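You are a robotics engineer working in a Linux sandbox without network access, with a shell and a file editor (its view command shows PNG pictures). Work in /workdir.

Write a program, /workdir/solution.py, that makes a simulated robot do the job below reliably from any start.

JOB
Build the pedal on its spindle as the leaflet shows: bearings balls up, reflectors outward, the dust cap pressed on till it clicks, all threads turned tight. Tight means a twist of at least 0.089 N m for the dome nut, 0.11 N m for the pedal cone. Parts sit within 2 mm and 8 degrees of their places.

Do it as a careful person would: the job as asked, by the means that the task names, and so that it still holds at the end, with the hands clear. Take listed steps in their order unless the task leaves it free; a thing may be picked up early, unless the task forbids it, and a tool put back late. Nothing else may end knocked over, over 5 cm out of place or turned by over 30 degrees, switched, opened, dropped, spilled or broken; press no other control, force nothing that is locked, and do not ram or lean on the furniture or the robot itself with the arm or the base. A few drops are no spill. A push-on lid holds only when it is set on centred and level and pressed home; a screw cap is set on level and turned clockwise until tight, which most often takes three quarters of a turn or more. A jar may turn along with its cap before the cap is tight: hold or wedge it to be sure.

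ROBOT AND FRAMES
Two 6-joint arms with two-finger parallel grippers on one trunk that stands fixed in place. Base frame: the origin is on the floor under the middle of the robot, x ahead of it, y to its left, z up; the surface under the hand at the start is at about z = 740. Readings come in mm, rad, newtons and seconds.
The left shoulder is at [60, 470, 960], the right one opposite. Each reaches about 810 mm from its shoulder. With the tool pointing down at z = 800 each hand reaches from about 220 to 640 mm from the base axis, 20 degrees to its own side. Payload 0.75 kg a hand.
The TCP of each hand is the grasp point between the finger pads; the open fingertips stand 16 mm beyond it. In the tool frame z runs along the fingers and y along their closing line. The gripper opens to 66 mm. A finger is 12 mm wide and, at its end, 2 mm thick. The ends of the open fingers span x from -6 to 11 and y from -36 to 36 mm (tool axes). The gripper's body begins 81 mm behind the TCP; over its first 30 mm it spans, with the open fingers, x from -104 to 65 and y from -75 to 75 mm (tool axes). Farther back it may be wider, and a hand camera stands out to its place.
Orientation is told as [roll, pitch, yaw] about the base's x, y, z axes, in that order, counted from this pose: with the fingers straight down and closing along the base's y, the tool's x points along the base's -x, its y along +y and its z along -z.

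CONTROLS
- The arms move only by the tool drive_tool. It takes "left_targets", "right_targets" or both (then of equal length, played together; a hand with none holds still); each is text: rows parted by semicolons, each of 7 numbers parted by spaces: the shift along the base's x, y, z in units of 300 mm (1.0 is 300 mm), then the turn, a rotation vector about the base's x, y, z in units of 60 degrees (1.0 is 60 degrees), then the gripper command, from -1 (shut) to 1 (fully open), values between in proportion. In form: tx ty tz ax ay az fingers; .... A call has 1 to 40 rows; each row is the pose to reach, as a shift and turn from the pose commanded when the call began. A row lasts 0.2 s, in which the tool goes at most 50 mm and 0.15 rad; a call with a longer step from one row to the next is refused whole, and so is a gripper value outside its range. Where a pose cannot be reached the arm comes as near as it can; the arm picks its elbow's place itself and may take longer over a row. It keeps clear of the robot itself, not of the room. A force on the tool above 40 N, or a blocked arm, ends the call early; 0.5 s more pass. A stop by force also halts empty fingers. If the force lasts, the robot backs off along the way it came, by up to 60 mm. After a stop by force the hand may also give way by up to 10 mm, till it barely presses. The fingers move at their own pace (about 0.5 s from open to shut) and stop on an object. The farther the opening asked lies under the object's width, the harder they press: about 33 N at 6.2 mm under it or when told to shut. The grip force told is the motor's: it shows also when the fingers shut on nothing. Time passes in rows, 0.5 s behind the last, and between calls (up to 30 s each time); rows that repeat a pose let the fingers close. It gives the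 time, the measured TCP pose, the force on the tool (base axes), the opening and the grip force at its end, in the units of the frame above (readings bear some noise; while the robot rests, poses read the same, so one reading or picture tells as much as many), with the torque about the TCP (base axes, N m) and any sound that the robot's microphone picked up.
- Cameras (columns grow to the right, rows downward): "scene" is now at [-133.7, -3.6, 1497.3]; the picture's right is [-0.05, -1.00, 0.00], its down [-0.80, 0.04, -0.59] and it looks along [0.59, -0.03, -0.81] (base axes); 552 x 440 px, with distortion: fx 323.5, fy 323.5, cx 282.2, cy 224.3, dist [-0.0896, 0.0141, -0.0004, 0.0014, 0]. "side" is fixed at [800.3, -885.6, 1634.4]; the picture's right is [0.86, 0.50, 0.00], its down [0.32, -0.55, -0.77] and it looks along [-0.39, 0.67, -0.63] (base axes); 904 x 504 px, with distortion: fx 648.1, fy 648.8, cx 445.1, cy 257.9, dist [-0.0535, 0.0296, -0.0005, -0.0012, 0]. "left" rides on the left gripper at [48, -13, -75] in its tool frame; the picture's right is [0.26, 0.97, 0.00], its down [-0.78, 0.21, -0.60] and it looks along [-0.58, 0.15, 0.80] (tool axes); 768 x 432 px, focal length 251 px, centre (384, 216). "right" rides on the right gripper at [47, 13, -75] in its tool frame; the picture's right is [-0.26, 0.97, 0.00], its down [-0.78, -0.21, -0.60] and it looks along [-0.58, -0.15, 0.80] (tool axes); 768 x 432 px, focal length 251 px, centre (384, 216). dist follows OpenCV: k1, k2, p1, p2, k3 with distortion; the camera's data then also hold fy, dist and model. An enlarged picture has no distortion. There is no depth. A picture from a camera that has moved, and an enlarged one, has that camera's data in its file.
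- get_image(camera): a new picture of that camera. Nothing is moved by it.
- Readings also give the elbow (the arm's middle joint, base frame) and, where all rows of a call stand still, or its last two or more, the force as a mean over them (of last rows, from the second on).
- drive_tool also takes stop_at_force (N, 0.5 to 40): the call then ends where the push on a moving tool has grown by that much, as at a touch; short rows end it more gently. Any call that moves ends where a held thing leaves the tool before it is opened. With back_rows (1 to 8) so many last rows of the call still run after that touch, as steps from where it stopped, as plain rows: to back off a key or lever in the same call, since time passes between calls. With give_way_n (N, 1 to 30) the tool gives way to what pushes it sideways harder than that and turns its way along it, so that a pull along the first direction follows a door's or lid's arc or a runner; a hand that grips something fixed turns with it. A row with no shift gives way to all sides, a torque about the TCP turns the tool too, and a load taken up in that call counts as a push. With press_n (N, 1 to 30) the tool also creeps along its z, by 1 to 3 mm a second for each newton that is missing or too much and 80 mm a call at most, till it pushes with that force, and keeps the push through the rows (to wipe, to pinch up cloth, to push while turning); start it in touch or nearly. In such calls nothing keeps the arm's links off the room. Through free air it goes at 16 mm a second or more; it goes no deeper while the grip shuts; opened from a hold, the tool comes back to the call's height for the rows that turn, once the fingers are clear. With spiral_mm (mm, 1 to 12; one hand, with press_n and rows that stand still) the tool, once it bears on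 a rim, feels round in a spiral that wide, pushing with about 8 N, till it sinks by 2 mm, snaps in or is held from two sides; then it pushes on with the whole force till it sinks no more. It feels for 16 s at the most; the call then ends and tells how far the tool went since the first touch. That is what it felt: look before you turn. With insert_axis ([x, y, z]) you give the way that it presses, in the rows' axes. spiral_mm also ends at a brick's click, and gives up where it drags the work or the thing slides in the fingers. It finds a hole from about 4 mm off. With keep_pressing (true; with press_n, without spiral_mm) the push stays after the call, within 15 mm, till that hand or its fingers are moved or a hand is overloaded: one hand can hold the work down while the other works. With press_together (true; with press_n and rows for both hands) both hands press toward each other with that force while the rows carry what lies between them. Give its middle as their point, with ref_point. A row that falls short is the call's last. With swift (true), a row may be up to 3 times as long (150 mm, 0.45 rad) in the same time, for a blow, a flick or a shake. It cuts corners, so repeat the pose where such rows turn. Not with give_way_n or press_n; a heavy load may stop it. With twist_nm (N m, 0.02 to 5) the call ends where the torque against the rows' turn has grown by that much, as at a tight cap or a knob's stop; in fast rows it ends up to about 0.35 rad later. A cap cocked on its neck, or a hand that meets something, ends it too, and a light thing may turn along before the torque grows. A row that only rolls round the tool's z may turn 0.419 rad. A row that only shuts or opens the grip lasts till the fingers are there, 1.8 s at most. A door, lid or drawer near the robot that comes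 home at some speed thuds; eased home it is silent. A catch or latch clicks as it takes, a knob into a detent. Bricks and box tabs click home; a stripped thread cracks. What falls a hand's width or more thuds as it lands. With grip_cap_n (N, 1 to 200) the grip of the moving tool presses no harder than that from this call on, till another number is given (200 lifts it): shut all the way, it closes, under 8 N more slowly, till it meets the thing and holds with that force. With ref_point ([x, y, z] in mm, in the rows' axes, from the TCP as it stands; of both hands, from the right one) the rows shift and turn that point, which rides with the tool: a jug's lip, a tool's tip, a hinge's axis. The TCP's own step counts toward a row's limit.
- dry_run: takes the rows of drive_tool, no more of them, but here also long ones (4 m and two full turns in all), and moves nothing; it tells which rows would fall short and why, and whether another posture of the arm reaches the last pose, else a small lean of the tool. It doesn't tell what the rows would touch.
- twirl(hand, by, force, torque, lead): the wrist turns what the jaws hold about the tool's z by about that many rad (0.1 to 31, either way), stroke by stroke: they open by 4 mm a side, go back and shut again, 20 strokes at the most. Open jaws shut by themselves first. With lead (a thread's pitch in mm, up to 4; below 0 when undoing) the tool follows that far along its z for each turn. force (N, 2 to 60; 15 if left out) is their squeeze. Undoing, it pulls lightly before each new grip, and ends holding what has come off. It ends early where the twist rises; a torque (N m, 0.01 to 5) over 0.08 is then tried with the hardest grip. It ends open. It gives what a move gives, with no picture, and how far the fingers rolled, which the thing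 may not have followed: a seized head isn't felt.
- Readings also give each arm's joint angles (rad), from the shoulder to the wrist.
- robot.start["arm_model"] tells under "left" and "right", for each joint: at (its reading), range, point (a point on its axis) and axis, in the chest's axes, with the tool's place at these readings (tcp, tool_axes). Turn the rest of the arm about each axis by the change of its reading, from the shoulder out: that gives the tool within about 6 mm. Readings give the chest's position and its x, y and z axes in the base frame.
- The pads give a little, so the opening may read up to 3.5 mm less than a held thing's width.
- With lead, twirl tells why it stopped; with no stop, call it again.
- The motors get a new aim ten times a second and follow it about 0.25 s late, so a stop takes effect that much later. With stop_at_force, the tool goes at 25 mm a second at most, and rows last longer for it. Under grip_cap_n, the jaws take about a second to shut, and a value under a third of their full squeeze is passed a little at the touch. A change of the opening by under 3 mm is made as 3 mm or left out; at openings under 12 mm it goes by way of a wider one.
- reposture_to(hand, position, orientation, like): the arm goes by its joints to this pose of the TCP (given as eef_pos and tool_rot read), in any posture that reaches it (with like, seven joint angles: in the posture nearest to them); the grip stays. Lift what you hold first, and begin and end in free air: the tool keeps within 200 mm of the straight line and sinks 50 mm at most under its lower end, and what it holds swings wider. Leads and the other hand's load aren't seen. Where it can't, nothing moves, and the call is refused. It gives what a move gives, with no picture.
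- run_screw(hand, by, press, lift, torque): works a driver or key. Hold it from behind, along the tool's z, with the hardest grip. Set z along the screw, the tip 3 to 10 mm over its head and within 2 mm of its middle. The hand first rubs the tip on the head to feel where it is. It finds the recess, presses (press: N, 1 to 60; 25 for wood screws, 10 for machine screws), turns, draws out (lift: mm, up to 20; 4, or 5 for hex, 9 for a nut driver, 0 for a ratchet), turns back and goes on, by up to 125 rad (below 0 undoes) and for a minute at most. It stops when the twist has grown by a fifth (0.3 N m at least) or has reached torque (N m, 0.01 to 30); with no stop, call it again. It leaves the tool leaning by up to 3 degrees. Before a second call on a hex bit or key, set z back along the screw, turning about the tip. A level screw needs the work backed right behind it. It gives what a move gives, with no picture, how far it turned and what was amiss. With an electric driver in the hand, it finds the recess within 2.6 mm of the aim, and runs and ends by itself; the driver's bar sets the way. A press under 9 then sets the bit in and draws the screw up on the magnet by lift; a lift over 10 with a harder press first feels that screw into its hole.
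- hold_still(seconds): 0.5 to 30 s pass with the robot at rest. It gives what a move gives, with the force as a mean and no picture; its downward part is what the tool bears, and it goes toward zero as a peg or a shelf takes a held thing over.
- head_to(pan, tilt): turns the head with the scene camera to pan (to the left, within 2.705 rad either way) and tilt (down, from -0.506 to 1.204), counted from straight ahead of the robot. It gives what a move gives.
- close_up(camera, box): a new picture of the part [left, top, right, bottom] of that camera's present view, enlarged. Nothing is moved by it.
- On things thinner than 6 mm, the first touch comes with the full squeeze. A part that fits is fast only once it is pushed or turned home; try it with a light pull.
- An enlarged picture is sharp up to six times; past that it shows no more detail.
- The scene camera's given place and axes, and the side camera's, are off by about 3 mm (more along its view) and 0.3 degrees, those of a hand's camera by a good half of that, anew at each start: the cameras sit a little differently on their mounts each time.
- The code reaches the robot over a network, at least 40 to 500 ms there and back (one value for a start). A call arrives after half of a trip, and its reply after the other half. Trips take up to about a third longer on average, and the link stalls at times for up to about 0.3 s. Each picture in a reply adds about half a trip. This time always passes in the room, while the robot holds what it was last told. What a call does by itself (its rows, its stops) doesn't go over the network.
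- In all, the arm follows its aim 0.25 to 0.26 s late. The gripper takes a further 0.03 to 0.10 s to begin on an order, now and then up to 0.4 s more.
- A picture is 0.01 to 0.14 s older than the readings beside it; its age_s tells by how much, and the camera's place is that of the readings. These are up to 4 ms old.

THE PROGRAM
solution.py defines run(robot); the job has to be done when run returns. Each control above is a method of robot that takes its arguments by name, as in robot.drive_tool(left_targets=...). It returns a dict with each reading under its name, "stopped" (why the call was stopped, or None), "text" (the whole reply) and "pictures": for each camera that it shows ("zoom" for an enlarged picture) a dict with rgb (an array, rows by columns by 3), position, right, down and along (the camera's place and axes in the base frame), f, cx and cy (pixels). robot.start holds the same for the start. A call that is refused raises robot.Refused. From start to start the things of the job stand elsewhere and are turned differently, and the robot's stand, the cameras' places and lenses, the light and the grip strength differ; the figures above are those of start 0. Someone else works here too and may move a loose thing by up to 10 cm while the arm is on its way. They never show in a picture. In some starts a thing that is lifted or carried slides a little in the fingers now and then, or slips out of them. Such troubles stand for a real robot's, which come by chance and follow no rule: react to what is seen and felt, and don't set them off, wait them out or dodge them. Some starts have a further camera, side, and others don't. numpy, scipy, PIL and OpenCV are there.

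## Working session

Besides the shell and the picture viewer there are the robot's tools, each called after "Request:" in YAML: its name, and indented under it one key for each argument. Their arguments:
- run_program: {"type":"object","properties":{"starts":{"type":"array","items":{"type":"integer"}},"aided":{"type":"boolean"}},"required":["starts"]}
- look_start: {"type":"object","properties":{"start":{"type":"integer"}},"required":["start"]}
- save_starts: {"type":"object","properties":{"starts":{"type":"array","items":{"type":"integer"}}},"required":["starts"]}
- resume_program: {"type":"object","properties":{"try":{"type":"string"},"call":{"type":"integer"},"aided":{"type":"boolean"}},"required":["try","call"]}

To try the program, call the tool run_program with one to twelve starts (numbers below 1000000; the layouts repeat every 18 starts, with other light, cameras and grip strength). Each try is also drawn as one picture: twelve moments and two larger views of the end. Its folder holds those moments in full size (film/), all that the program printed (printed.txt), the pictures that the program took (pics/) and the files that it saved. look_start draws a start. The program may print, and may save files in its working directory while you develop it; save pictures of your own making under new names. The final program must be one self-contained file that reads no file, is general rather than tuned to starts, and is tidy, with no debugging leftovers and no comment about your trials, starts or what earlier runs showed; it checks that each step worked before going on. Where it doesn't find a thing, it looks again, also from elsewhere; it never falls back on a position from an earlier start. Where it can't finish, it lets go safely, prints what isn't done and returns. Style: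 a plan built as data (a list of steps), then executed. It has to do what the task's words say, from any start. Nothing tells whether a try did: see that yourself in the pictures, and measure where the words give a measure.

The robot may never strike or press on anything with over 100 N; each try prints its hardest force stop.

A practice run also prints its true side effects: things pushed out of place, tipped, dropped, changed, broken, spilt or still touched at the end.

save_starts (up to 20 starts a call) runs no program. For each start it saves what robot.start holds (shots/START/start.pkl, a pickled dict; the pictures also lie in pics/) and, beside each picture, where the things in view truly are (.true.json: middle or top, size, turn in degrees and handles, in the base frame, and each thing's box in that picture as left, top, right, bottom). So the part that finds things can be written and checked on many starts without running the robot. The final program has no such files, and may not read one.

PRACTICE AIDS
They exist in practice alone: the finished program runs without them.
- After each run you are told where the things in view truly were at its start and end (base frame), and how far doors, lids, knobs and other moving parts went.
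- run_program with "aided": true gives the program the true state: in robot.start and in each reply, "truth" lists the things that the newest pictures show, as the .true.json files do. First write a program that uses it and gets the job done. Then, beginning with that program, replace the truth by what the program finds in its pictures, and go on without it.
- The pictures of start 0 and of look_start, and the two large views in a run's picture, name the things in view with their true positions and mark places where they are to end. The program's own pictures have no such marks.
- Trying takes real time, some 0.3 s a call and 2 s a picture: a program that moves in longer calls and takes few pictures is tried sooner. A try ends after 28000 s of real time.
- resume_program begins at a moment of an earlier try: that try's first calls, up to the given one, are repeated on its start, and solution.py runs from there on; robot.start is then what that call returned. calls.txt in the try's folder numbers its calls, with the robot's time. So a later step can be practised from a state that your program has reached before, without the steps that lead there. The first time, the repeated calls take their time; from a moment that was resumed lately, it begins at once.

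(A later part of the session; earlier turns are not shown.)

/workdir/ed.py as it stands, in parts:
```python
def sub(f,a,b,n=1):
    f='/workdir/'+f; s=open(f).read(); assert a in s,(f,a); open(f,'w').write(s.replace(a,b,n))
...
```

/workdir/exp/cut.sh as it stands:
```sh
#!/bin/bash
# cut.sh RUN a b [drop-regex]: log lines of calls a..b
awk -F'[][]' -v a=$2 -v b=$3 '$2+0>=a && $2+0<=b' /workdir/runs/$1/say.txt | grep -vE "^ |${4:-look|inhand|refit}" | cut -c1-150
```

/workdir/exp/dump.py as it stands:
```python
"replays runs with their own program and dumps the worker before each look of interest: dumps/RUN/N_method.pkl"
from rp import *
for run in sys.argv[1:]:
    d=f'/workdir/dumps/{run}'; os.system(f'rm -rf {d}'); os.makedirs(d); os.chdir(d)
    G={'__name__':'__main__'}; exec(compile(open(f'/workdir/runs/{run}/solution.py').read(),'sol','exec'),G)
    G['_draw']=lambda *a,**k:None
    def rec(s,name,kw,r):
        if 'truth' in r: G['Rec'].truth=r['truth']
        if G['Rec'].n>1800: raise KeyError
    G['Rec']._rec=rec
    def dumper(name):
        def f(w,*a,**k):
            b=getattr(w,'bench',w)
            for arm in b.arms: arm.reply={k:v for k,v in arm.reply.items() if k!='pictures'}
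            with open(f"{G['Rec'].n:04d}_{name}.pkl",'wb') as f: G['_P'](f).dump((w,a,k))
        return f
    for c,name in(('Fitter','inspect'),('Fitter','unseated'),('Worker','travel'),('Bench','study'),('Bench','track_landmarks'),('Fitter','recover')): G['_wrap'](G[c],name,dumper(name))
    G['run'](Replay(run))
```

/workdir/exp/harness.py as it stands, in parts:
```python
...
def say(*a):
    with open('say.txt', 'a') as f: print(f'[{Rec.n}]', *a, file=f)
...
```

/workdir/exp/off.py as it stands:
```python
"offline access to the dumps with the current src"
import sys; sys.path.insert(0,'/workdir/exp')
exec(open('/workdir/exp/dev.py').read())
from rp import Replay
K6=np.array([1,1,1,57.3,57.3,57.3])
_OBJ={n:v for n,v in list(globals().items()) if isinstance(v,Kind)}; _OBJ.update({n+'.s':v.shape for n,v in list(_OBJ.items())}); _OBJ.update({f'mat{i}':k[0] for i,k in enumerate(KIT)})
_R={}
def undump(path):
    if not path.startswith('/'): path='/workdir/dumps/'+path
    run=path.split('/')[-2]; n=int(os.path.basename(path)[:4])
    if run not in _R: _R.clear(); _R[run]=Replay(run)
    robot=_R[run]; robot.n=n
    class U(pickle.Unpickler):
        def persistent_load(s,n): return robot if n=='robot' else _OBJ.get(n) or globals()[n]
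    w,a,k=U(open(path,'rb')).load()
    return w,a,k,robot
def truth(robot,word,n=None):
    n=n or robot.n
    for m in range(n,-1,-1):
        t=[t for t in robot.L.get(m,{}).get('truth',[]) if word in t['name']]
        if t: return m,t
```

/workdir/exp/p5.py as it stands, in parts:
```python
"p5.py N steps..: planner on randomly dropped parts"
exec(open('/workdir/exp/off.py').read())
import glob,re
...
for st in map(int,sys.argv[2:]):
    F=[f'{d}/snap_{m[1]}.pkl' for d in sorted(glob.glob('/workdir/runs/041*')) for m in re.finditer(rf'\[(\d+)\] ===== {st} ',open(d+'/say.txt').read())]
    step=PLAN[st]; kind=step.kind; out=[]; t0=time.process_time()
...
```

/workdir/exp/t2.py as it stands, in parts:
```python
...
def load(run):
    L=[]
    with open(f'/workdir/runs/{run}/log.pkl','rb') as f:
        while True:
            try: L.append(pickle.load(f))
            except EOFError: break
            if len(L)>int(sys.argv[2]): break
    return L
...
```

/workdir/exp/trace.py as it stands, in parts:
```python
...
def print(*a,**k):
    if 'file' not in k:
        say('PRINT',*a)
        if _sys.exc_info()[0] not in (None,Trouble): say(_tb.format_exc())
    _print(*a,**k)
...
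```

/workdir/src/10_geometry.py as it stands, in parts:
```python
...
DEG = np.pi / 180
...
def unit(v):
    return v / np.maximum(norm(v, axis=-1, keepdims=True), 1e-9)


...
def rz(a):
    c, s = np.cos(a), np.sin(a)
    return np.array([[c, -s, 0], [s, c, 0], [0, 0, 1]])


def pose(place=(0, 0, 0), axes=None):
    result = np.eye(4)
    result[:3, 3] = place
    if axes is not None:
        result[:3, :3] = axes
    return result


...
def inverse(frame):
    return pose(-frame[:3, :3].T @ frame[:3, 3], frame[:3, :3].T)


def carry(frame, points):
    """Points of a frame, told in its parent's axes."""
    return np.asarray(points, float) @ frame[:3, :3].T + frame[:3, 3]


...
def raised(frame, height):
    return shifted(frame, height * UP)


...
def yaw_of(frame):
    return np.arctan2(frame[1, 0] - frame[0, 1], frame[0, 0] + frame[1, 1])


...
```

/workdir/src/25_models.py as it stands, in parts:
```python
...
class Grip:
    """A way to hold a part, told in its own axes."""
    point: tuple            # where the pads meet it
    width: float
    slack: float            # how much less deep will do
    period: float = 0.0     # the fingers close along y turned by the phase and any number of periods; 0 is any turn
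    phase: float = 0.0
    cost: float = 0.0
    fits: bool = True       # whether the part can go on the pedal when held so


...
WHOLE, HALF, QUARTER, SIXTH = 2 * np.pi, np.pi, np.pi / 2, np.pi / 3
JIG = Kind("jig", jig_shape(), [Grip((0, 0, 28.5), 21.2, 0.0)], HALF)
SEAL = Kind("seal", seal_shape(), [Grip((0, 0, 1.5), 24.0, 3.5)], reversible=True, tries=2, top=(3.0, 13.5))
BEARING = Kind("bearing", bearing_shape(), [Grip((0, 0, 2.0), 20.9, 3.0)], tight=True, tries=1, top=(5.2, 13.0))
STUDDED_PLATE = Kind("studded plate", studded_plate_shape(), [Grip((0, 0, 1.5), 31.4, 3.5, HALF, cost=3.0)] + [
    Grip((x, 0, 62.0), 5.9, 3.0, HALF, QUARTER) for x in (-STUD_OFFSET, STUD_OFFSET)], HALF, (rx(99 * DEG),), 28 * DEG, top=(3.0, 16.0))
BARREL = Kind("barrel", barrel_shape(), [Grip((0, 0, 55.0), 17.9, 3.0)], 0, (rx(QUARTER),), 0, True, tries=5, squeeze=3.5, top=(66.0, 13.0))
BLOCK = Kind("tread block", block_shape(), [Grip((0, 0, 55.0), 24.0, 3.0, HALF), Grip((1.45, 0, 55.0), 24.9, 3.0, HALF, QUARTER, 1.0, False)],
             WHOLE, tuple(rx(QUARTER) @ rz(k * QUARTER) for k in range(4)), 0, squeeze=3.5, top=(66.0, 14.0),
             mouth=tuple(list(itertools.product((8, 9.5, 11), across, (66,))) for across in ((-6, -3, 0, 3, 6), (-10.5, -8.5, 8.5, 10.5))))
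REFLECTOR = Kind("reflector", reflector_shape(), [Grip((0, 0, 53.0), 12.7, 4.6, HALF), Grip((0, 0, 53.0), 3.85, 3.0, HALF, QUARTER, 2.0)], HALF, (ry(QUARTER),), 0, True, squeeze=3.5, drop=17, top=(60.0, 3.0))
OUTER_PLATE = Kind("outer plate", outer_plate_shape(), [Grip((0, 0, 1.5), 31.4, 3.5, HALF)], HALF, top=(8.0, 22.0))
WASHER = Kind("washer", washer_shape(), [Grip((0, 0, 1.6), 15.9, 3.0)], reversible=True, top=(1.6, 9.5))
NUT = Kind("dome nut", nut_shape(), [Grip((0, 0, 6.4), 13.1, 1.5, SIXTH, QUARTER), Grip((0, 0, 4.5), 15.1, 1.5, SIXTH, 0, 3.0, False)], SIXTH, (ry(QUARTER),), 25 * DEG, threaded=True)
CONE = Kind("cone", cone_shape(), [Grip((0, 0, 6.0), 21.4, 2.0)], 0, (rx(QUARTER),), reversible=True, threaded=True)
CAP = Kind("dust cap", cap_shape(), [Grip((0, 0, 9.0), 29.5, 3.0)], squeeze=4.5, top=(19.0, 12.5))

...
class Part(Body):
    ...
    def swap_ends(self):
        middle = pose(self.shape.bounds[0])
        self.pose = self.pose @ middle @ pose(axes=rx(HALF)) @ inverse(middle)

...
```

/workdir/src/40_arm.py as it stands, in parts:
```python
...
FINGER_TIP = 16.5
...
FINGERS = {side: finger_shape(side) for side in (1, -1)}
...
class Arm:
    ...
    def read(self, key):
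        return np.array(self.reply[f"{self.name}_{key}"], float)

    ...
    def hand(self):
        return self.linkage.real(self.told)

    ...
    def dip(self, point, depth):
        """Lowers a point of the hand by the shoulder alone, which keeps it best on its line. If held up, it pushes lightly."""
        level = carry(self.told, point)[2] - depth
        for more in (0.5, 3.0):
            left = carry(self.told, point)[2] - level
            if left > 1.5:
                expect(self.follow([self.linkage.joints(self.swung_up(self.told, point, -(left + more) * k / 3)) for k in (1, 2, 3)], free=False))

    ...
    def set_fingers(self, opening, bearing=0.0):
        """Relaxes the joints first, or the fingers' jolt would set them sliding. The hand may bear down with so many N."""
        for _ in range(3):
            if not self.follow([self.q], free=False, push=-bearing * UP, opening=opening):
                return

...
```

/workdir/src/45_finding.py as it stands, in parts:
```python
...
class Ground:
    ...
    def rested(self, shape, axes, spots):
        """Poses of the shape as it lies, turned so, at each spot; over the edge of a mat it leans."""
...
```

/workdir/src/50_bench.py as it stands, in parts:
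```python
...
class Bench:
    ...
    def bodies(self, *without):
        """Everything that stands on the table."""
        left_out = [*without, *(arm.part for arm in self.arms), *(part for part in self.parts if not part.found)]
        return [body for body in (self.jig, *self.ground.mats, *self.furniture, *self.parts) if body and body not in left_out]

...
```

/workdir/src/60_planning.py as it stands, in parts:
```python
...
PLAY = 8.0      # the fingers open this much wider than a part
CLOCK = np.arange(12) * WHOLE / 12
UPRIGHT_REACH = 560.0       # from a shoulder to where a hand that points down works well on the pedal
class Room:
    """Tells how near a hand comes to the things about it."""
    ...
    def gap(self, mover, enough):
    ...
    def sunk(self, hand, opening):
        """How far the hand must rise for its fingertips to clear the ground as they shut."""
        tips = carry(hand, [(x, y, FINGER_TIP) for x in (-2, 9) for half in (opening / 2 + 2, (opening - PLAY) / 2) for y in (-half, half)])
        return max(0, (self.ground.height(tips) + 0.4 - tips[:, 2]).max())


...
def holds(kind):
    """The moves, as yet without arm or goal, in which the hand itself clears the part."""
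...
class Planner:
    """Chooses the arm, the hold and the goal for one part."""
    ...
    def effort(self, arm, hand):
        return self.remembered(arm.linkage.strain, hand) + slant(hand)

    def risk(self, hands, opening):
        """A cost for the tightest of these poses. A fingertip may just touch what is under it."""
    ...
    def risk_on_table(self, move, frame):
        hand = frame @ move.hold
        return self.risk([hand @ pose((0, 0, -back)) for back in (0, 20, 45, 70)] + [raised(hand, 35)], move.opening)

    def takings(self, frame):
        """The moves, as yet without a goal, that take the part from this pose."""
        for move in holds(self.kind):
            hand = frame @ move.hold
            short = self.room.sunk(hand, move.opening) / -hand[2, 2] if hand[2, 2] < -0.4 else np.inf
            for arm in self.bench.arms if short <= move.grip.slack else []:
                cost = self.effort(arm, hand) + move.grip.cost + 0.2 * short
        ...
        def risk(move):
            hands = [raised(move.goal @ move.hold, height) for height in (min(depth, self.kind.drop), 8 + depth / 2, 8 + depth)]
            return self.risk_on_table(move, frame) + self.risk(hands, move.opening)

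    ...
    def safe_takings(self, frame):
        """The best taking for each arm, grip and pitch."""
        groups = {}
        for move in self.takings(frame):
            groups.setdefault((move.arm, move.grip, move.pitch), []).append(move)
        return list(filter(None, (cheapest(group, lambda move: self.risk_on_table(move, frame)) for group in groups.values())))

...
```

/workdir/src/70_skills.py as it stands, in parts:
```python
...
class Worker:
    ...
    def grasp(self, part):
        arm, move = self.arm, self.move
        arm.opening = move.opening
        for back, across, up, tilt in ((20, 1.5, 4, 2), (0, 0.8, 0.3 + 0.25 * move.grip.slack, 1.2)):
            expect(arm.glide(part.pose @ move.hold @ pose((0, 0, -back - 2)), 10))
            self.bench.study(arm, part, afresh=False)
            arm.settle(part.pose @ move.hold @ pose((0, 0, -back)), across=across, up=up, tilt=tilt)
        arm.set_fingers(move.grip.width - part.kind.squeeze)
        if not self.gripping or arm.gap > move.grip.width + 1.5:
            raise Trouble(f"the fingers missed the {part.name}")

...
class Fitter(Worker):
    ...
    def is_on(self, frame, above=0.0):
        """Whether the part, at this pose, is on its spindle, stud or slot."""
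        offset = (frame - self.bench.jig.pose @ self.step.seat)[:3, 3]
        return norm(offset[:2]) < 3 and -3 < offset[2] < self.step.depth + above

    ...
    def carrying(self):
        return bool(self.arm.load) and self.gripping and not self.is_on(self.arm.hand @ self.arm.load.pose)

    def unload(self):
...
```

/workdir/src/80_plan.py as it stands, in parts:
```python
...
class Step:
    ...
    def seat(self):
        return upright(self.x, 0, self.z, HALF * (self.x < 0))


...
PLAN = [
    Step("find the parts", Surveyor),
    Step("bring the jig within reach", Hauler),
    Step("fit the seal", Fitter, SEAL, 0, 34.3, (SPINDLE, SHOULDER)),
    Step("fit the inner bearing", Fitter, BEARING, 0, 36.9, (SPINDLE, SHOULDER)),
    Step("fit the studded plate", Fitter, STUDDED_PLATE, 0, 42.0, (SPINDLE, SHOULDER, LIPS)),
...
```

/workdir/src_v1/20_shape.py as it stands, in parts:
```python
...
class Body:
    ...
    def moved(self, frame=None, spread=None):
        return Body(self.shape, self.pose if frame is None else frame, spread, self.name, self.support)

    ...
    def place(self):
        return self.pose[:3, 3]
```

```bash
cd /workdir; cat exp/trace.py; cat src/45_finding.py
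```

```text
# ---- tracing (development only)
import traceback as _tb
K6=np.array([1,1,1,57.3,57.3,57.3])
def _f(v,n=1): return '['+' '.join(f'{x:.{n}f}' for x in np.ravel(v))+']'
def _hs(h): return f"lean{np.degrees(np.arccos(min(1,-h[2,2])))*(1 if h[2,0]<=0 else -1):.0f} az{np.degrees(np.arctan2(-h[0,1],h[1,1])):.0f}"
def _tr(part,frame):
    c=[t for t in Rec.truth if part.name.split()[-1] in t['name']]
    if not c: return ''
    t=min(c,key=lambda t:norm(t['centre']-carry(frame,part.shape.bounds[0]))); j=[u for u in Rec.truth if 'spindle' in u['name']]
    return 'TRUE '+_f(np.array(t['centre'])-([*j[0]['centre'][:2],740] if j else 0),0)+f" tilt {t['tilt']} yaw {wrap(t['yaw']-(j[0]['yaw'] if j else 0),360):.0f}"
def _wrap(cls,name,before=None,after=None):
    fn=getattr(cls,name)
    def w(self,*a,**k):
        st=before(self,*a,**k) if before else None
        r=fn(self,*a,**k)
        if after: after(self,r,st,*a,**k)
        return r
    setattr(cls,name,w)
def _draw(sight,bodies,others,tag,k=-1):
    p=sight.pictures[k]; im=cv2.cvtColor(p.rgb,cv2.COLOR_RGB2BGR)
    for b in bodies:
        for u in sight.samples(b,p,[*bodies,*others])[1]: cv2.circle(im,tuple(int(v) for v in np.round(u*16)),14,(0,255,0),-1,cv2.LINE_AA,4)
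    _os.makedirs('ov',exist_ok=True); cv2.imwrite(f'ov/{Rec.n:04d}_{tag}.jpg',im,[1,80])
def _look(b,sight,h0,arm,anchor,*a,**k):
    say(f' look {anchor.name or "mat"} {anchor.support:.2f}',_f(difference(arm.hand,h0)*K6)); _draw(sight,[anchor],b.bodies(),'w',0)
_wrap(Bench,'look',lambda b,arm,*a,**k:arm.hand,_look)
def _refit(b,r,st,sight,part,*a,**k):
    say(f'  refit {part.name} {r.support:.2f}',_f(difference(r.pose,part.pose)*K6)); _draw(sight,[r],b.bodies(part),'r')
_wrap(Bench,'refit',None,_refit)
def _match(b,r,st,part,sight,*a,**k):
    say(f'  match {part.name} {r.support:.2f}',_f(r.place,0),f'tilt {tilt_of(r.pose)/DEG:.0f}'); _draw(sight,[r],b.bodies(part),'m'+part.name[:3])
_wrap(Bench,'match',None,_match)
_so=settle_on
def settle_on(sight,bodies,mover,others=(),**k):
    p=mover.pose; r=_so(sight,bodies,mover,others,**k)
    if norm(sight.pose[:3,3])<150:
        say(f'  inhand {getattr(mover,"name","mount")} {r:.2f}',_f(difference(mover.pose,p)*K6),'at',_f(mover.pose[:3,3])); _draw(sight,bodies,others,'h')
    return r
def _plan(p,m,t,*a,**k):
    if m: say(f'PLAN {p.part.name}: {m.arm.name} w{m.grip.width} pitch{m.pitch/DEG:.0f} pick {_hs(p.part.pose@m.hold)} put {_hs(m.goal@m.hold)} at {_f(m.goal[:3,3],0)} final={m.final} cost {m.cost:.1f} cpu {_time.process_time()-t:.1f}')
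for _n in('next_move','towing','putting_away'): _wrap(Planner,_n,lambda *a,**k:_time.process_time(),_plan)
_wrap(Arm,'settle',lambda *a,**k:Rec.n,lambda arm,r,n,goal,point=(0,0,FINGER_TIP),*a,**k:say(f'  settle {Rec.n-n}',_f(arm.miss(goal,point)*K6)))
_wrap(Arm,'glide',None,lambda arm,r,n,goal,*a,**k:say('  glide',_f(arm.miss(goal,(0,0,12))*K6),'F',_f(arm.read('wrist_force'),0),arm.gap,*([f"push {-k['push'][2]:.0f} z {carry(arm.hand,(3.5,0,16.5))[2]-740:.1f}"] if 'push' in k else [])))
_wrap(Arm,'set_fingers',lambda arm,*a,**k:arm.hand,lambda arm,r,h,o,**k:say(f'  fingers {o:.1f} -> {arm.gap} {arm.read("gripper_force")}N',_f(difference(arm.hand,h)*K6)))
_wrap(Fitter,'inspect',None,lambda w,seat,st,*a,**k:say('  >> off seat',_f(difference(w.arm.hand@w.arm.load.pose,w.seat)*K6),'gates',[round(g.z-w.step.z,1) for g in w.step.gates],_tr(w.arm.part,w.arm.hand@w.arm.load.pose)))
_wrap(Worker,'travel',lambda *a:_time.process_time(),lambda w,r,t,goal:say('  travel',_f(goal[:3,3],0),'miss',_f(w.arm.miss(goal,(0,0,0))*K6,0),f'cpu {_time.process_time()-t:.1f}'))
_wrap(Arm,'go_home',None,lambda arm,r,st:say('  bands',_f(arm.bands.errors*1e3)))
_wrap(Fitter,'unseated',None,lambda w,r,st,h:say(f'  SEATED {r:.1f} from {h:.0f}',w.part.name,f'{w.part.support:.2f}',_f(difference(w.part.pose,w.seat)*K6),_tr(w.part,w.part.pose)))
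_wrap(Fitter,'push_down',None,lambda w,r,st,goal,*a:say('  NOTE pushed',_f(w.arm.miss(goal,(0,0,16))*K6),_f(w.arm.read('wrist_force'),0)))
_wrap(Arm,'roll',None,lambda arm,r,st,angle,*a,**k:say(f'  roll {angle:.2f} q6 {arm.q[5]:.3f} tw {arm.twist:.2f}',arm.gap,r or ''))
def _trouble(self,msg): Exception.__init__(self,msg); say('TROUBLE',msg)
Trouble.__init__=_trouble
class _P(_pickle.Pickler):
    def persistent_id(s,o):
        if isinstance(o,Rec): return 'robot'
        if isinstance(o,type) and globals().get(o.__name__) is o and o.__module__==Body.__module__: return o.__name__
        return _IDS.get(id(o))
_OBJ={n:v for n,v in list(globals().items()) if isinstance(v,Kind)}; _OBJ.update({n+'.s':v.shape for n,v in list(_OBJ.items())}); _OBJ.update({f'mat{i}':k[0] for i,k in enumerate(KIT)}); _IDS={id(v):n for n,v in _OBJ.items()}
def snapshot(bench,tag):
    Rec.since=Rec.n
    for l in [bench.lens]+[a.lens for a in bench.arms]: l.rgb=l.light=l.tensor=None
    for a in bench.arms: a.reply={k:v for k,v in a.reply.items() if k!='pictures'}
    with open(f'snap_{Rec.n}.pkl','wb') as f: _P(f).dump((bench,tag,Rec.n))
    say(f'===== {tag} {PLAN[tag].title} real {_time.time()-_T0:.0f} cpu {_time.process_time():.0f}')
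def restore(robot,path):
    class U(_pickle.Unpickler):
        def persistent_load(s,n): return robot if n=='robot' else _OBJ.get(n) or globals()[n]
    bench,tag,Rec.n=U(open('/workdir/runs/'+path,'rb')).load(); return bench,tag
_wrap(Worker,'carry_out',lambda w:snapshot(w.bench,PLAN.index(w.step)))
_wrap(Fitter,'recover',lambda w,a:say('RECOVER',a,_tr(w.part,w.part.pose)))
_wrap(Worker,'put_down',lambda w:w.arm.part,lambda w,r,part:say('  PUT',_f(part.place,0),f'tilt {tilt_of(part.pose)/DEG:.0f}',_tr(part,part.pose)))
def _track(b,r,st): say('TRACK',*[_f(difference(l.pose,p)[[0,1,5]]*[1,1,57.3],0) for l,p in zip([b.jig,*b.ground.mats],st)],'jig at',_f(b.jig.place[:2],0),f'{yaw_of(b.jig.pose)/DEG:.0f}',[(t['centre'][:2],t['yaw']) for t in Rec.truth if 'spindle' in t['name']],_SUP[-6:])
_SUP=[]
_wrap(Finder,'refine',None,lambda f,r,st,*a,**k:_SUP.append(round(float(r.support),2)))
_wrap(Bench,'track_landmarks',lambda b:[_SUP.clear()]and[l.pose for l in [b.jig,*b.ground.mats]],_track)
_print=print
def print(*a,**k):
    if 'file' not in k:
        say('PRINT',*a)
        if _sys.exc_info()[0] not in (None,Trouble): say(_tb.format_exc())
    _print(*a,**k)
_wrap(Screwer,'turn_home',None,lambda w,r,st:say('  NOTE turn_home',r,f'turns {w.turns:.2f}',_tr(w.part,w.part.pose)))
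_wrap(Screwer,'stroke',None,lambda w,r,st:say('  stroke',bool(r),f'turns {w.turns:.2f}',_f(w.offset),_tr(w.part,w.part.pose)))
_wrap(Screwer,'tighten',None,lambda w,r,st:say('  NOTE tighten',r,f'{w.arm.twist:.2f}',_tr(w.part,w.part.pose)))
# ---------------------------------------------------------------- finding things

class Ground:
    """The table with the mats on it."""

    def __init__(self, mats=()):
        self.mats = list(mats)

    def beyond(self, points):
        """The level way from the nearest mat to each point."""
        ways = np.full(np.shape(points), 1e4)
        for mat in self.mats:
            local = carry(inverse(mat.pose), points)
            way = (local - np.clip(local, -MAT / 2, MAT / 2)) * (1, 1, 0) @ mat.pose[:3, :3].T
            ways = np.where((norm(way, axis=-1) < norm(ways, axis=-1))[..., None], way, ways)
        return ways

    def height(self, points, margin=0.0):
        return TABLE + MAT[2] * (norm(self.beyond(points), axis=-1) <= margin)

    def rested(self, shape, axes, spots):
        """Poses of the shape as it lies, turned so, at each spot; over the edge of a mat it leans."""
        corners = shape.corners @ axes.T
        foot = corners[corners[:, 2] < corners[:, 2].min() + 1]
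        middle = np.r_[(corners.min(0) + corners.max(0))[:2] / 2, corners[:, 2].min()]
        ways = self.beyond(spots)
        distances, spans = norm(ways, axis=1), (unit(ways) @ (foot - middle).T).max(1)
        slopes = ((distances > 0) & (distances < spans)) * np.minimum(0.75, MAT[2] / np.maximum(distances + spans, 1))
        turns = Rotation.from_rotvec(np.cross(UP, unit(ways)) * np.arcsin(slopes)[:, None]).as_matrix()
        frames = np.tile(np.eye(4), (len(spots), 1, 1))
        frames[:, :3, :3] = turns @ axes
        frames[:, :3, 3] = np.c_[spots[:, :2], self.height(spots) + spans * slopes] - turns @ middle
        return frames


class Finder:
    """Looks for shapes all over one picture, outside what is known already."""

    def __init__(self, sight, ground, known):
        self.sight, self.picture, self.ground, self.known = sight, sight.pictures[-1], ground, list(known)
        self.open = np.ones((1, *self.picture.colours.shape[1:]), np.float32)
        for body in self.known:
            if body not in ground.mats:
                pixels = np.clip(sight.pixels(self.picture, body.corners), -5000, 5000)
                cv2.fillConvexPoly(self.open[0], cv2.convexHull(np.int32(pixels + 1.5)), 0.2)

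    def spots(self, pitch):
        """A grid over what the picture shows of the table within the arms' reach."""
        grid = np.mgrid[190:700:pitch, -620:620:pitch, TABLE:TABLE + 1].reshape(3, -1).T
        return grid[self.picture.shows(self.sight.pixels(self.picture, grid))]

    def rate(self, shape, frames, pitch):
        """Rough scores for poses that are all turned about alike."""
        sight, picture = self.sight, self.picture
        body = Body(shape, pose(frames[:, :3, 3].mean(0), frames[0, :3, :3]))
        views = (inverse(sight.pose) @ frames @ inverse(body.pose))[:, :3].astype(np.float32)

        def pixels_of(points, chosen):
            return picture.project(np.float32(np.c_[points, np.ones(len(points))]) @ views[chosen].transpose(0, 2, 1))

        points, materials = sight.faces(body)
        pixels = pixels_of(points, slice(None))
        openness = picture.lookup(self.open, 0, pixels)
        scores = (picture.lookup(picture.colours, materials, pixels) * openness).sum(1) / (len(points) + 0.5)
        best = np.argsort(-scores)[:1 + len(frames) // 6]
        points, _, normals, weights, _ = sight.samples(body, picture)
        some = slice(None, None, 1 + len(points) // 120)
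        shrink = int(np.clip(0.6 * pitch * picture.f / norm(body.place - sight.pose[:3, 3]), 2, 8))
        edges = picture.edginess(pixels_of(points[some], best), normals[some], shrink) @ weights[some] / (weights[some].sum() + 1)
        scores[best] = scores[best] + 4 * np.maximum(edges, 0) * (0.3 + scores[best])
        return scores

    def starts(self, shape, rest, period, pitch, keep):
        """The best few distinct poses of the shape in one way of lying."""
        spots, rough, chosen = self.spots(pitch), [], []
        count = int(period * norm(np.ptp(shape.corners @ rest.T, axis=0)[:2]) / 3 / pitch) + 1
        for yaw in np.arange(count if len(spots) else 0) * period / count:
            frames = self.ground.rested(shape, rz(yaw) @ rest, spots)
            scores = self.rate(shape, frames, pitch)
            rough += [(scores[k], frames[k].copy()) for k in np.argsort(-scores)[:60]]
        marks = shape.corners[::1 + len(shape.corners) // 12]
        for _, frame in sorted(rough, key=lambda entry: -entry[0]):
            if len(chosen) < keep and all(norm(carry(frame, marks) - carry(other, marks), axis=1).mean() > 1.7 * pitch for other in chosen):
                chosen.append(frame)
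        return chosen

    def find(self, shape, period, sides=(), perches=()):
        """The shape at its likeliest pose: on one of the perches, else upright or on one of its sides."""
        for body in (self.refine(shape, frame, 1.0) for frame in perches):
            if body.support > 0.36 and self.sight.likeness(body, self.known, self.open) > 0.3:
                return replace(body, support=body.support + 0.2)
        pitch = 2.0 + norm(shape.corners[:, :2], axis=1).max() / 16
        starts = self.starts(shape, np.eye(3), period, pitch, 9) + [frame for side in sides for frame in self.starts(shape, side, WHOLE, pitch, 4)]
        bodies = [self.refine(shape, frame, pitch) for frame in starts]
        if self.ground.mats and max([body.support for body in bodies], default=0) < 0.7:
            bodies += [self.refine(shape, frame, pitch, askew=True) for frame in starts]
        bodies.sort(key=lambda body: -body.support)
        return next((body for body in bodies if not self.clashes(body)), Body(shape, pose()))

    def refine(self, shape, frame, pitch, askew=False):
        swing = pitch / norm(np.ptp(carry(frame, shape.corners), axis=0)[:2]) * 2 / DEG
        body = Body(shape, frame, doubt(pitch, 3, 12, swing) if askew else doubt(pitch, 0.2, 0.2, swing))
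        settle_on(self.sight, [body], body, self.known, keep=2)
        body.spread = fit([self.sight], [body], self.known, (3,), {body: frame})[body]
        body.support *= self.credit(body) * (0.9 if askew else 1)
        return body

    def credit(self, body):
        """Near 1 if the body is in view, has its colours and stands out against the table or a mat."""
        picture, pixels = self.picture, self.sight.pixels(self.picture, body.cloud)
        in_view = np.mean(picture.shows(pixels) & ~self.sight.hidden(body.cloud, self.known))
        ways = np.array(polygon(0, 0, 1, 24))
        rim = pixels[np.argmax(ways @ pixels.T, 1)] + 4 * ways
        rim = np.vstack([rim, (rim + np.roll(rim, 1, 0)) / 2])
        bare = picture.lookup(picture.colours, WOOD, rim) + picture.lookup(picture.colours, RED, rim)
        apart = np.maximum(bare, 0.7 - picture.lookup(self.open, 0, rim)).mean()
        return min(1, 0.3 + in_view) * min(1, 0.35 + apart) * (0.3 + 0.7 * self.sight.likeness(body, self.known, self.open))

    def clashes(self, body):
        core = np.vstack([body.cloud, (body.cloud + body.middle) / 2])
        return any(np.mean(other.gap(core) < -0.3) > 0.12 for other in self.known)

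    def foreign(self):
        """Spots that show neither bare table nor a known thing, and all that lie beyond the table's near edge."""
        colours, spots = self.picture.colours, self.spots(6)
        plain = cv2.medianBlur(np.uint8(colours[WOOD] + colours[RED] + (self.open[0] < 1) > 0.3), 5)
        odd = self.picture.lookup(plain[None], 0, self.sight.pixels(self.picture, spots)) == 0
        standing = np.vstack([body.corners for body in self.known])
        halves = (spots @ way < (standing @ way).min() - margin for way in map(heading, np.arange(-25, 26) * DEG) for margin in range(0, 220, 4))
        return spots[odd | max(halves, key=lambda half: np.sum(odd[half & (spots[:, 0] > 220)] - 0.3))]
```

```bash
cd /workdir/exp; kill 10549; sleep 1; (timeout 560 python3 dump.py 041_start68 > /tmp/d1.log 2>&1 &) ; cd ..; ./exp/cut.sh 041_start68 788 900 'settle|bands|travel' | cut -c1-200 | head -90
```

```text
[788] ===== 12 fit the second washer real 1044 cpu 67
[788] PLAN washer: right w15.9 pitch0 pick lean0 az14 put lean0 az56 at [335 -51 854] final=True cost 0.1 cpu 0.1
[792]  look mat 0.80 [0.1 0.2 -0.7 0.1 0.1 0.0]
[792]   refit washer 0.90 [-0.0 0.0 0.2 0.0 -0.0 0.0]
[793]   glide [0.6 -0.1 0.3 0.0 0.1 0.0] F [4 3 6] 24.3
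[795]  look mat 0.70 [-0.2 -0.2 -0.2 0.0 -0.1 0.0]
[795]   refit washer 0.90 [-0.4 -0.1 0.4 0.0 -0.0 0.0]
[796]   glide [0.2 0.7 -0.2 -0.1 0.2 -0.1] F [4 3 4] 24.3
[798]  look mat 0.76 [0.0 -0.2 -0.0 -0.0 -0.0 0.0]
[798]   refit washer 0.88 [-0.3 -0.0 0.2 0.0 0.0 -0.0]
[800]   fingers 6.9 -> 15.1 23.5N [0.4 -0.2 -0.2 -0.1 -0.1 0.1]
[801]   glide [0.2 -0.7 1.8 -0.1 -0.2 -0.1] F [-3 -2 -9] 15.1
[802]   inhand washer 0.79 [-0.3 0.0 0.3 0.1 0.4 -0.0] at [3.9 0.0 14.1]
[805]  look jig 0.70 [0.3 0.3 0.5 -0.1 0.0 0.1]
[805]   inhand washer 0.74 [-0.2 0.1 0.4 0.5 -0.2 -0.0] at [3.7 0.1 14.4]
[805]   refit outer plate 0.64 [0.3 0.2 0.0 0.0 0.0 -2.1]
[805]   >> off seat [1.1 -3.0 30.7 -0.3 0.2 2.0] gates [8.6] TRUE [-17 -28 145] tilt 0 yaw -90
[806]   glide [-0.4 -1.0 1.2 0.4 -0.3 -0.1] F [3 3 5] 15.1
[818]  look jig 0.76 [-0.2 -0.2 0.3 0.0 -0.1 -0.0]
[818]   inhand washer 0.76 [-0.3 0.1 0.4 0.1 -0.3 -0.0] at [3.7 0.1 14.5]
[818]   refit outer plate 0.65 [-0.0 0.3 -0.0 0.0 -0.0 -1.5]
[818]   >> off seat [0.1 0.6 11.2 0.5 0.1 -0.7] gates [8.6] TRUE [-18 -24 125] tilt 1 yaw -92
[821]  look jig 0.77 [-0.0 0.0 0.1 0.0 -0.0 0.0]
[821]   inhand washer 0.77 [-0.3 0.0 0.4 0.6 -0.1 -0.0] at [3.7 0.1 14.5]
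[821]   refit outer plate 0.68 [0.0 0.3 -0.0 0.0 0.0 -1.7]
[821]   >> off seat [0.2 0.8 11.3 0.5 0.0 -0.1] gates [8.6] TRUE [-18 -24 125] tilt 1 yaw -92
[825]  look jig 0.73 [0.0 -0.0 -0.2 -0.1 -0.0 -0.1]
[825]   inhand washer 0.23 [0.8 -0.1 0.2 0.3 0.5 0.0] at [4.8 -0.1 14.3]
[825]   inhand washer 0.31 [5.7 -0.1 0.6 -3.1 -0.8 -0.0] at [9.6 -0.1 14.7]
[825] TROUBLE the washer does not sit right in the fingers
[825] PRINT fit the second washer: the washer does not sit right in the fingers
[825] RECOVER 1 TRUE [-18 -24 121] tilt 41 yaw -92
[826]   fingers 23.9 -> 24.0 0.1N [-0.2 -0.2 -0.3 -0.0 0.0 -0.0]
[827]   glide [-0.1 1.2 -1.2 -0.4 -0.0 0.2] F [-2 -2 -9] 24.0
[834] TRACK [0 0 0] [0 0 0] [0 0 0] jig at [353 -25] 56 [([349.0, -27.0], 56.0)] [0.13, 0.18, 0.17, 0.37, 0.58, 0.58]
[838]  look jig 0.73 [-0.5 0.0 0.0 -0.1 -0.0 -0.1]
[838]   refit washer 0.33 [-0.2 -0.3 -1.3 0.8 -0.7 -0.0]
[838]   refit washer 0.35 [-0.3 -0.5 -2.3 9.9 -8.1 -0.0]
[838]   refit washer 0.26 [-0.7 -0.6 -3.1 15.1 -13.1 -0.1]
[838]   refit washer 0.24 [-0.8 0.7 -1.2 -14.8 0.7 0.0]
[838]   SEATED inf from 9 washer 0.88 [0.0 0.0 0.0 0.0 0.0 0.0] TRUE [-18 -24 121] tilt 52 yaw -90
[841]   match washer 0.14 [283 -180 739] tilt 36
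[842]   match washer 0.17 [290 -322 740] tilt 0
[843]   match washer 0.08 [239 -15 738] tilt 5
[844]   match washer 0.34 [693 -132 738] tilt 26
[845]   match washer 0.31 [692 -130 738] tilt 26
[846]   match washer 0.00 [437 -31 740] tilt 0
[847]   match washer 0.16 [233 -336 740] tilt 0
[848]   match washer 0.14 [346 -372 740] tilt 0
[849]   match washer 0.00 [217 581 740] tilt 0
[850]   match washer 0.22 [660 227 740] tilt 19
[854]  look jig 0.84 [1.4 0.3 -0.8 0.3 0.3 0.0]
[854]   match washer 0.25 [278 -86 740] tilt 0
[860]  look jig 0.61 [-0.5 0.3 -1.6 -0.3 -0.3 0.0]
[860]   match washer 0.25 [248 -47 739] tilt 25
[863]  look jig 0.80 [0.4 0.2 0.9 -0.1 0.0 0.1]
[863]   match washer 0.00 [367 54 740] tilt 0
[869]  look jig 0.76 [-0.1 -0.6 0.1 -0.0 -0.2 0.0]
[869]   match washer 0.26 [245 -164 740] tilt 0
[872]  look mat 0.88 [0.1 0.2 -0.2 0.0 0.0 -0.1]
[872]   match washer 0.20 [313 -172 740] tilt 0
[878]  look mat 0.72 [-0.1 0.6 0.7 0.3 0.2 -0.2]
[878]   match washer 0.26 [248 68 738] tilt 27
[881]  look mat 0.86 [0.7 1.1 0.7 -0.3 -0.1 -0.1]
[881]   match washer 0.10 [383 172 749] tilt 0
[887]  look mat 0.79 [-0.3 -0.1 0.8 0.1 0.2 -0.1]
[887]   match washer 0.24 [306 -396 740] tilt 0
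[890]  look mat 0.80 [-0.3 0.3 0.6 0.1 -0.4 0.3]
[890]   match washer 0.19 [450 -55 747] tilt 70
[893]  look mat 0.82 [0.5 0.5 0.0 -0.0 0.0 -0.0]
[893]   match washer 0.16 [339 -279 740] tilt 0
[899]  look mat 0.79 [-0.1 -1.2 0.0 0.2 0.1 0.2]
[899]   match washer 0.24 [550 109 740] tilt 21
```

```bash
cd /workdir/exp; cat > p6.py <<'EOF'
"why a lying part cannot be planned"
exec(open('/workdir/exp/off.py').read())
import glob,re
def snap(path):
    class U(pickle.Unpickler):
        def persistent_load(s,n): return None if n=='robot' else _OBJ.get(n) or globals()[n]
    return U(open(path,'rb')).load()[0]
for st in map(int,sys.argv[2:]):
    F=[f'{d}/snap_{m[1]}.pkl' for d in sorted(glob.glob('/workdir/runs/041*')) for m in re.finditer(rf'\[(\d+)\] ===== {st} ',open(d+'/say.txt').read())]
    step=PLAN[st]; kind=step.kind
    for i in range(int(sys.argv[1])):
        rng=np.random.default_rng(i+100*st)
        b=snap(F[i%len(F)]); part=step.worker(b,step).part; room=Room(b,part)
        ways=list(kind.sides) or [np.eye(3)]; p0=part.place
        while True:
            u=rng.random(); spot=p0*u+b.jig.place*(1-u)+np.r_[rng.normal(0,35,2),0]
            part.pose=b.ground.rested(kind.shape,rz(rng.random()*7)@ways[rng.integers(len(ways))],spot[None])[0]
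            if room.gap(part.moved(raised(part.pose,1)),5)>0.3 and spot[0]>230: break
        P=Planner(b,part); seat=b.jig.pose@step.seat
        def S(ms): return ' '.join(sorted({f'{m.arm.name[0]}{m.pitch/DEG:.0f}' for m in ms},key=lambda s:(s[0],int(s[1:]))))
        print(F[i%len(F)].split('/')[-2],f'({spot[0]:.0f},{spot[1]:.0f},{np.degrees(np.arctan2(part.pose[1,2],part.pose[0,2])):.0f}) jig',b.jig.place[:2].round(),round(yaw_of(b.jig.pose)/DEG),'gap',min(round(o.gap(part.cloud).min()) for o in b.bodies(part,*b.ground.mats)))
        for k in range(2):
            print('   takings',S(P.takings(part.pose))); print('   safe',S(P.safe_takings(part.pose))); part.swap_ends()
        ok=[replace(m,arm=a) for m in holds(kind) if m.grip is kind.grips[0] for a in b.arms if P.effort(a,raised(seat@m.hold,step.depth+6))<np.inf and P.risk([raised(seat@m.hold,h) for h in (min(step.depth,kind.drop),8+step.depth/2,8+step.depth)],m.opening)<np.inf]
        print('   fit',S(ok))
EOF
timeout 500 python3 p6.py 8 8
```

```text
041_start54 (341,-111,30) jig [294. -10.] -85 gap 22
   takings r-100 r-95 r-90 r-85 r-80 r-75 r75 r80 r85 r90 r95 r100
   safe r75
   takings r-100 r-95 r-90 r-85 r-80 r-75 r75 r80 r85 r90 r95 r100
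   safe 
   fit l-50 l-45 l-40 l-35 l-30 l-25 l-20 l-15 l-10 l-5 l0 l5 l10 l15 l20 l25 l30 l35 l40 l45 l50 r-50 r-45 r-40 r-35 r-30 r-25 r-20 r-15 r-10 r-5 r0 r5 r10 r15 r20 r25 r30 r35 r40 r45 r50 r55
041_start56 (466,-266,-149) jig [323. -11.] 69 gap 12
   takings r-100 r-95 r-90 r-85 r-80 r-75
   safe r-100 r-95 r-90 r-85 r-80 r-75
   takings r75 r80 r85 r90 r95 r100
   safe r75 r80 r85 r90 r95 r100
   fit l-70 l-65 l-60 l-55 l-50 l-45 l-40 l-35 l-30 l-25 l-20 l-15 l-10 l-5 l0 l5 l10 l15 l20 l25 l30 l35 l40 l45 l50 l55 l60 l65 l70 r-45 r-40 r5 r10 r15 r20 r25 r30 r35 r40 r45
041_start60 (478,-364,47) jig [335. -10.] 21 gap 5
   takings r-100 r-95 r-90 r-85 r-80 r-75 r75 r80 r85 r90 r95 r100
   safe r85
   takings r-100 r-95 r-90 r-85 r-80 r-75 r75 r80 r85 r90 r95 r100
   safe r-85 r-80 r-75 r75 r80 r85 r90
   fit l-60 l-55 l-50 l-45 l-40 l-35 l-30 l-25 l-20 l-15 l-10 l-5 l0 l5 l10 l15 l20 l25 l30 l35 l40 l45 l50 l55 l60 l65 l70 r-60 r-55 r-50 r-45 r-40 r-35 r-30 r-25 r-20 r-15 r-10 r-5 r0 r5 r10 r15 r20 r25 r30 r35 r40 r45 r50 r55 r60
041_start62 (449,-250,39) jig [306.   2.] -108 gap 11
   takings r75 r80 r85 r90 r95 r100
   safe r75 r80 r85 r90 r95 r100
   takings r-100 r-95 r-90 r-85 r-80 r-75 r75
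   safe 
   fit l-60 l-55 l-50 l-45 l-40 l-35 l-30 l-25 l-20 l-15 l-10 l-5 l0 l5 l10 l15 l20 l25 l30 l35 l40 l45 l50 l55 l60 r-45 r-40 r-35 r-30 r-25 r-20 r-15 r-10 r-5 r0 r5 r10 r15 r20 r25 r30 r35 r40 r45
041_start63 (451,-155,-17) jig [356. -34.] -78 gap 51
   takings r-100 r-95 r-90 r-85 r-80 r-75 r75 r80 r85 r90 r95 r100
   safe r-100 r-95 r-90 r-85 r-80 r-75 r75 r80 r85 r90 r95 r100
   takings r-100 r-95 r-90 r-85 r-80 r-75 r75 r80 r85 r90 r95 r100
   safe r-100 r-95 r-90 r-85 r-80 r80 r85 r90 r95 r100
   fit l-55 l-50 l-45 l-40 l-35 l-30 l-25 l-20 l-15 l20 l25 l30 l35 l40 l45 l50 l55 r-65 r-60 r-55 r-50 r-45 r-40 r-35 r-30 r-25 r-20 r-15 r-10 r-5 r0 r5 r10 r15 r20 r25 r30 r35 r40 r45 r50 r55 r60 r65
041_start64 (353,-113,-36) jig [328.  -8.] -169 gap 33
   takings r-100 r-95 r-90 r-85 r-80 r-75 r75 r80 r85 r90 r95 r100
   safe r-95 r-90 r-85 r-80 r-75 r75 r80 r85 r90 r95 r100
   takings l-75 l75 r-100 r-95 r-90 r-85 r-80 r-75 r75 r80 r85 r90 r95 r100
   safe r-100 r-95 r100
   fit l-50 l-45 l-40 l-35 l-30 l-25 l-20 l-15 l-10 l-5 l0 l5 l10 l15 l20 l25 l30 l35 l40 l45 l50 l55 l60 l65 r-50 r-45 r-40 r-35 r-30 r-25 r-20 r-15 r-10 r-5 r0 r5 r10 r15 r20 r25 r30 r35 r40 r45 r50 r55 r60 r65
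041_start67 (380,-121,176) jig [322.  -9.] -137 gap 47
   takings r-100 r-95 r-90 r-85 r-80 r-75 r75 r80 r85 r90 r95 r100
   safe r-100 r-95 r-90 r-85 r90 r95 r100
   takings r-100 r-95 r-90 r-85 r-80 r-75 r75 r80 r85 r90 r95 r100
   safe r-100 r-95 r-90 r-85 r-80 r-75 r75 r80 r85 r90 r95 r100
   fit l-80 l-75 l-70 l-65 l-60 l-55 l-50 l-45 l-40 l-35 l-30 l-25 l-20 l-15 l-10 l-5 l0 l5 l10 l15 l20 l25 l30 l35 l40 l45 l50 l55 l60 l65 l70 r-50 r-45 r-40 r-35 r-30 r-25 r-20 r-15 r-10 r-5 r0 r5 r10 r15 r20 r25 r30 r35 r40 r45 r50
041_start68 (464,-180,-42) jig [353. -25.] 56 gap 5
   takings r-100 r-95 r-90 r-85 r-80 r-75 r75 r80 r85 r90 r95 r100
   safe 
   takings r-100 r-95 r-90 r-85 r-80 r-75 r75 r80 r85 r90 r95 r100
   safe r-80 r-75 r80
   fit l-80 l-75 l-70 l-65 l-60 l-55 l-50 l-45 l-40 l-35 l-30 l-25 l-20 l-15 l-10 l-5 l0 l5 l10 l15 l20 l25 l30 l35 l40 l45 l50 l55 l60 l65 l70 l75 l80 r5 r10 r15 r20 r25 r30 r35 r40 r45
```

```bash
cd /workdir; cat > /tmp/e.py <<'EOF'
from ed import *
f='src/60_planning.py'
sub(f,'''            hand = frame @ move.hold
            short = self.room.sunk(hand, move.opening) / -hand[2, 2] if hand[2, 2] < -0.4 else np.inf
            for arm in self.bench.arms if short <= move.grip.slack else []:
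                cost = self.effort(arm, hand) + move.grip.cost + 0.2 * short
                if cost < np.inf:
                    yield replace(move, hold=move.hold @ pose((0, 0, -short)), arm=arm, cost=cost)
''','''            hand = frame @ move.hold
            up = unit(hand[2, :3] * (1, 0, 1))
            rise = self.room.sunk(hand, move.opening) / (hand[2, :3] @ up) if hand[2, 2] < -0.4 else np.inf
            depth = max((carry(inverse(move.hold), move.grip.point) - PAD_CORNERS) @ up) - rise
            for arm in self.bench.arms if depth > move.grip.depth else []:
                cost = self.effort(arm, hand) + move.grip.cost + 0.2 * max(0, 4 - depth)
                if cost < np.inf:
                    yield replace(move, hold=move.hold @ pose(rise * up), arm=arm, cost=cost)
''')
sub(f,'''        tips = carry(hand, [(x, y, FINGER_TIP) for x in (-2, 9) for half in (opening / 2 + 2, (opening - PLAY) / 2) for y in (-half, half)])
''','''        halves = opening / 2 + 2, (opening - PLAY) / 2
        tips = carry(hand, np.vstack([PAD_CORNERS + (0, side * half, 0) for half in halves for side in FINGERS]))
''')
sub(f,'''CLOCK = np''','''PAD_CORNERS = np.array([(-2, 0, FINGER_TIP), (9, 0, FINGER_TIP)])
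CLOCK = np''')
f='src/25_models.py'
sub(f,"    slack: float            # how much less deep will do\n","    depth: float            # how far beyond that point the fingertips must reach at least\n")
for a,b in [("21.2, 0.0)","21.2, 3.0)"),("24.0, 3.5)","24.0, 0.5)"),("20.9, 3.0)","20.9, 1.0)"),("31.4, 3.5, HALF, cost","31.4, 0.5, HALF, cost"),("5.9, 3.0, HALF","5.9, 1.0, HALF"),
  ("17.9, 3.0)","17.9, 1.0)"),("24.0, 3.0, HALF","24.0, 1.0, HALF"),("24.9, 3.0, HALF","24.9, 1.0, HALF"),("12.7, 4.6, HALF","12.7, 1.0, HALF"),("3.85, 3.0, HALF","3.85, 1.0, HALF"),
  ("31.4, 3.5, HALF)","31.4, 0.5, HALF)"),("15.9, 3.0)","15.9, 1.0)"),("13.1, 1.5,","13.1, 2.5,"),("15.1, 1.5,","15.1, 2.5,"),("21.4, 2.0)","21.4, 2.0)"),("29.5, 3.0)","29.5, 1.0)")]: sub(f,a,b)
f='src/70_skills.py'
sub(f,"0.3 + 0.25 * move.grip.slack","1.3 - move.grip.depth / 4")
sub(f,'''        arm.set_fingers(move.grip.width - part.kind.squeeze)
''','''        if Room(self.bench).sunk(raised(part.pose @ move.hold, -0.8), move.opening):
            arm.dip((0, 0, FINGER_TIP), 1.6)        # a low part is taken with the fingertips on the ground
        arm.set_fingers(move.grip.width - part.kind.squeeze)
''')
sub(f,'''        return bool(self.arm.load) and self.gripping and not self.is_on(self.arm.hand @ self.arm.load.pose)
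''','''        """Whether the part is in the fingers and can be taken away, being at most just started on its way down."""
        start = 0 if self.part.kind.threaded else 6
        return bool(self.arm.load) and self.gripping and not self.is_on(self.arm.hand @ self.arm.load.pose, -start)
''')
EOF
python3 /tmp/e.py 2>&1 || (cp /tmp/e.py ./_e.py; python3 _e.py; rm _e.py); grep -n slack src/*.py; cd exp; timeout 500 python3 p5.py 12 8; ls ../dumps/041_start68 | grep unse | tail -3
```

```text
src/70_skills.py:124:        """Whether the part keeps the fingers apart; they may have slackened without losing it."""
reflector fail 4/12 cpu 28 (341,-111,30)r10r0 (466,-266,-149)r5r9r1 (478,-364,47)r8r7 (449,-250,39)r10r0 (451,-155,-17)r10 (353,-113,-36)r8 (380,-121,176)r7r9r0 (464,-180,-42)FAIL (411,50,133)FAIL (337,-237,105)r9r0 (607,-161,11)FAIL (392,-147,124)r8FAIL
0733_unseated.pkl
0784_unseated.pkl
0836_unseated.pkl
```

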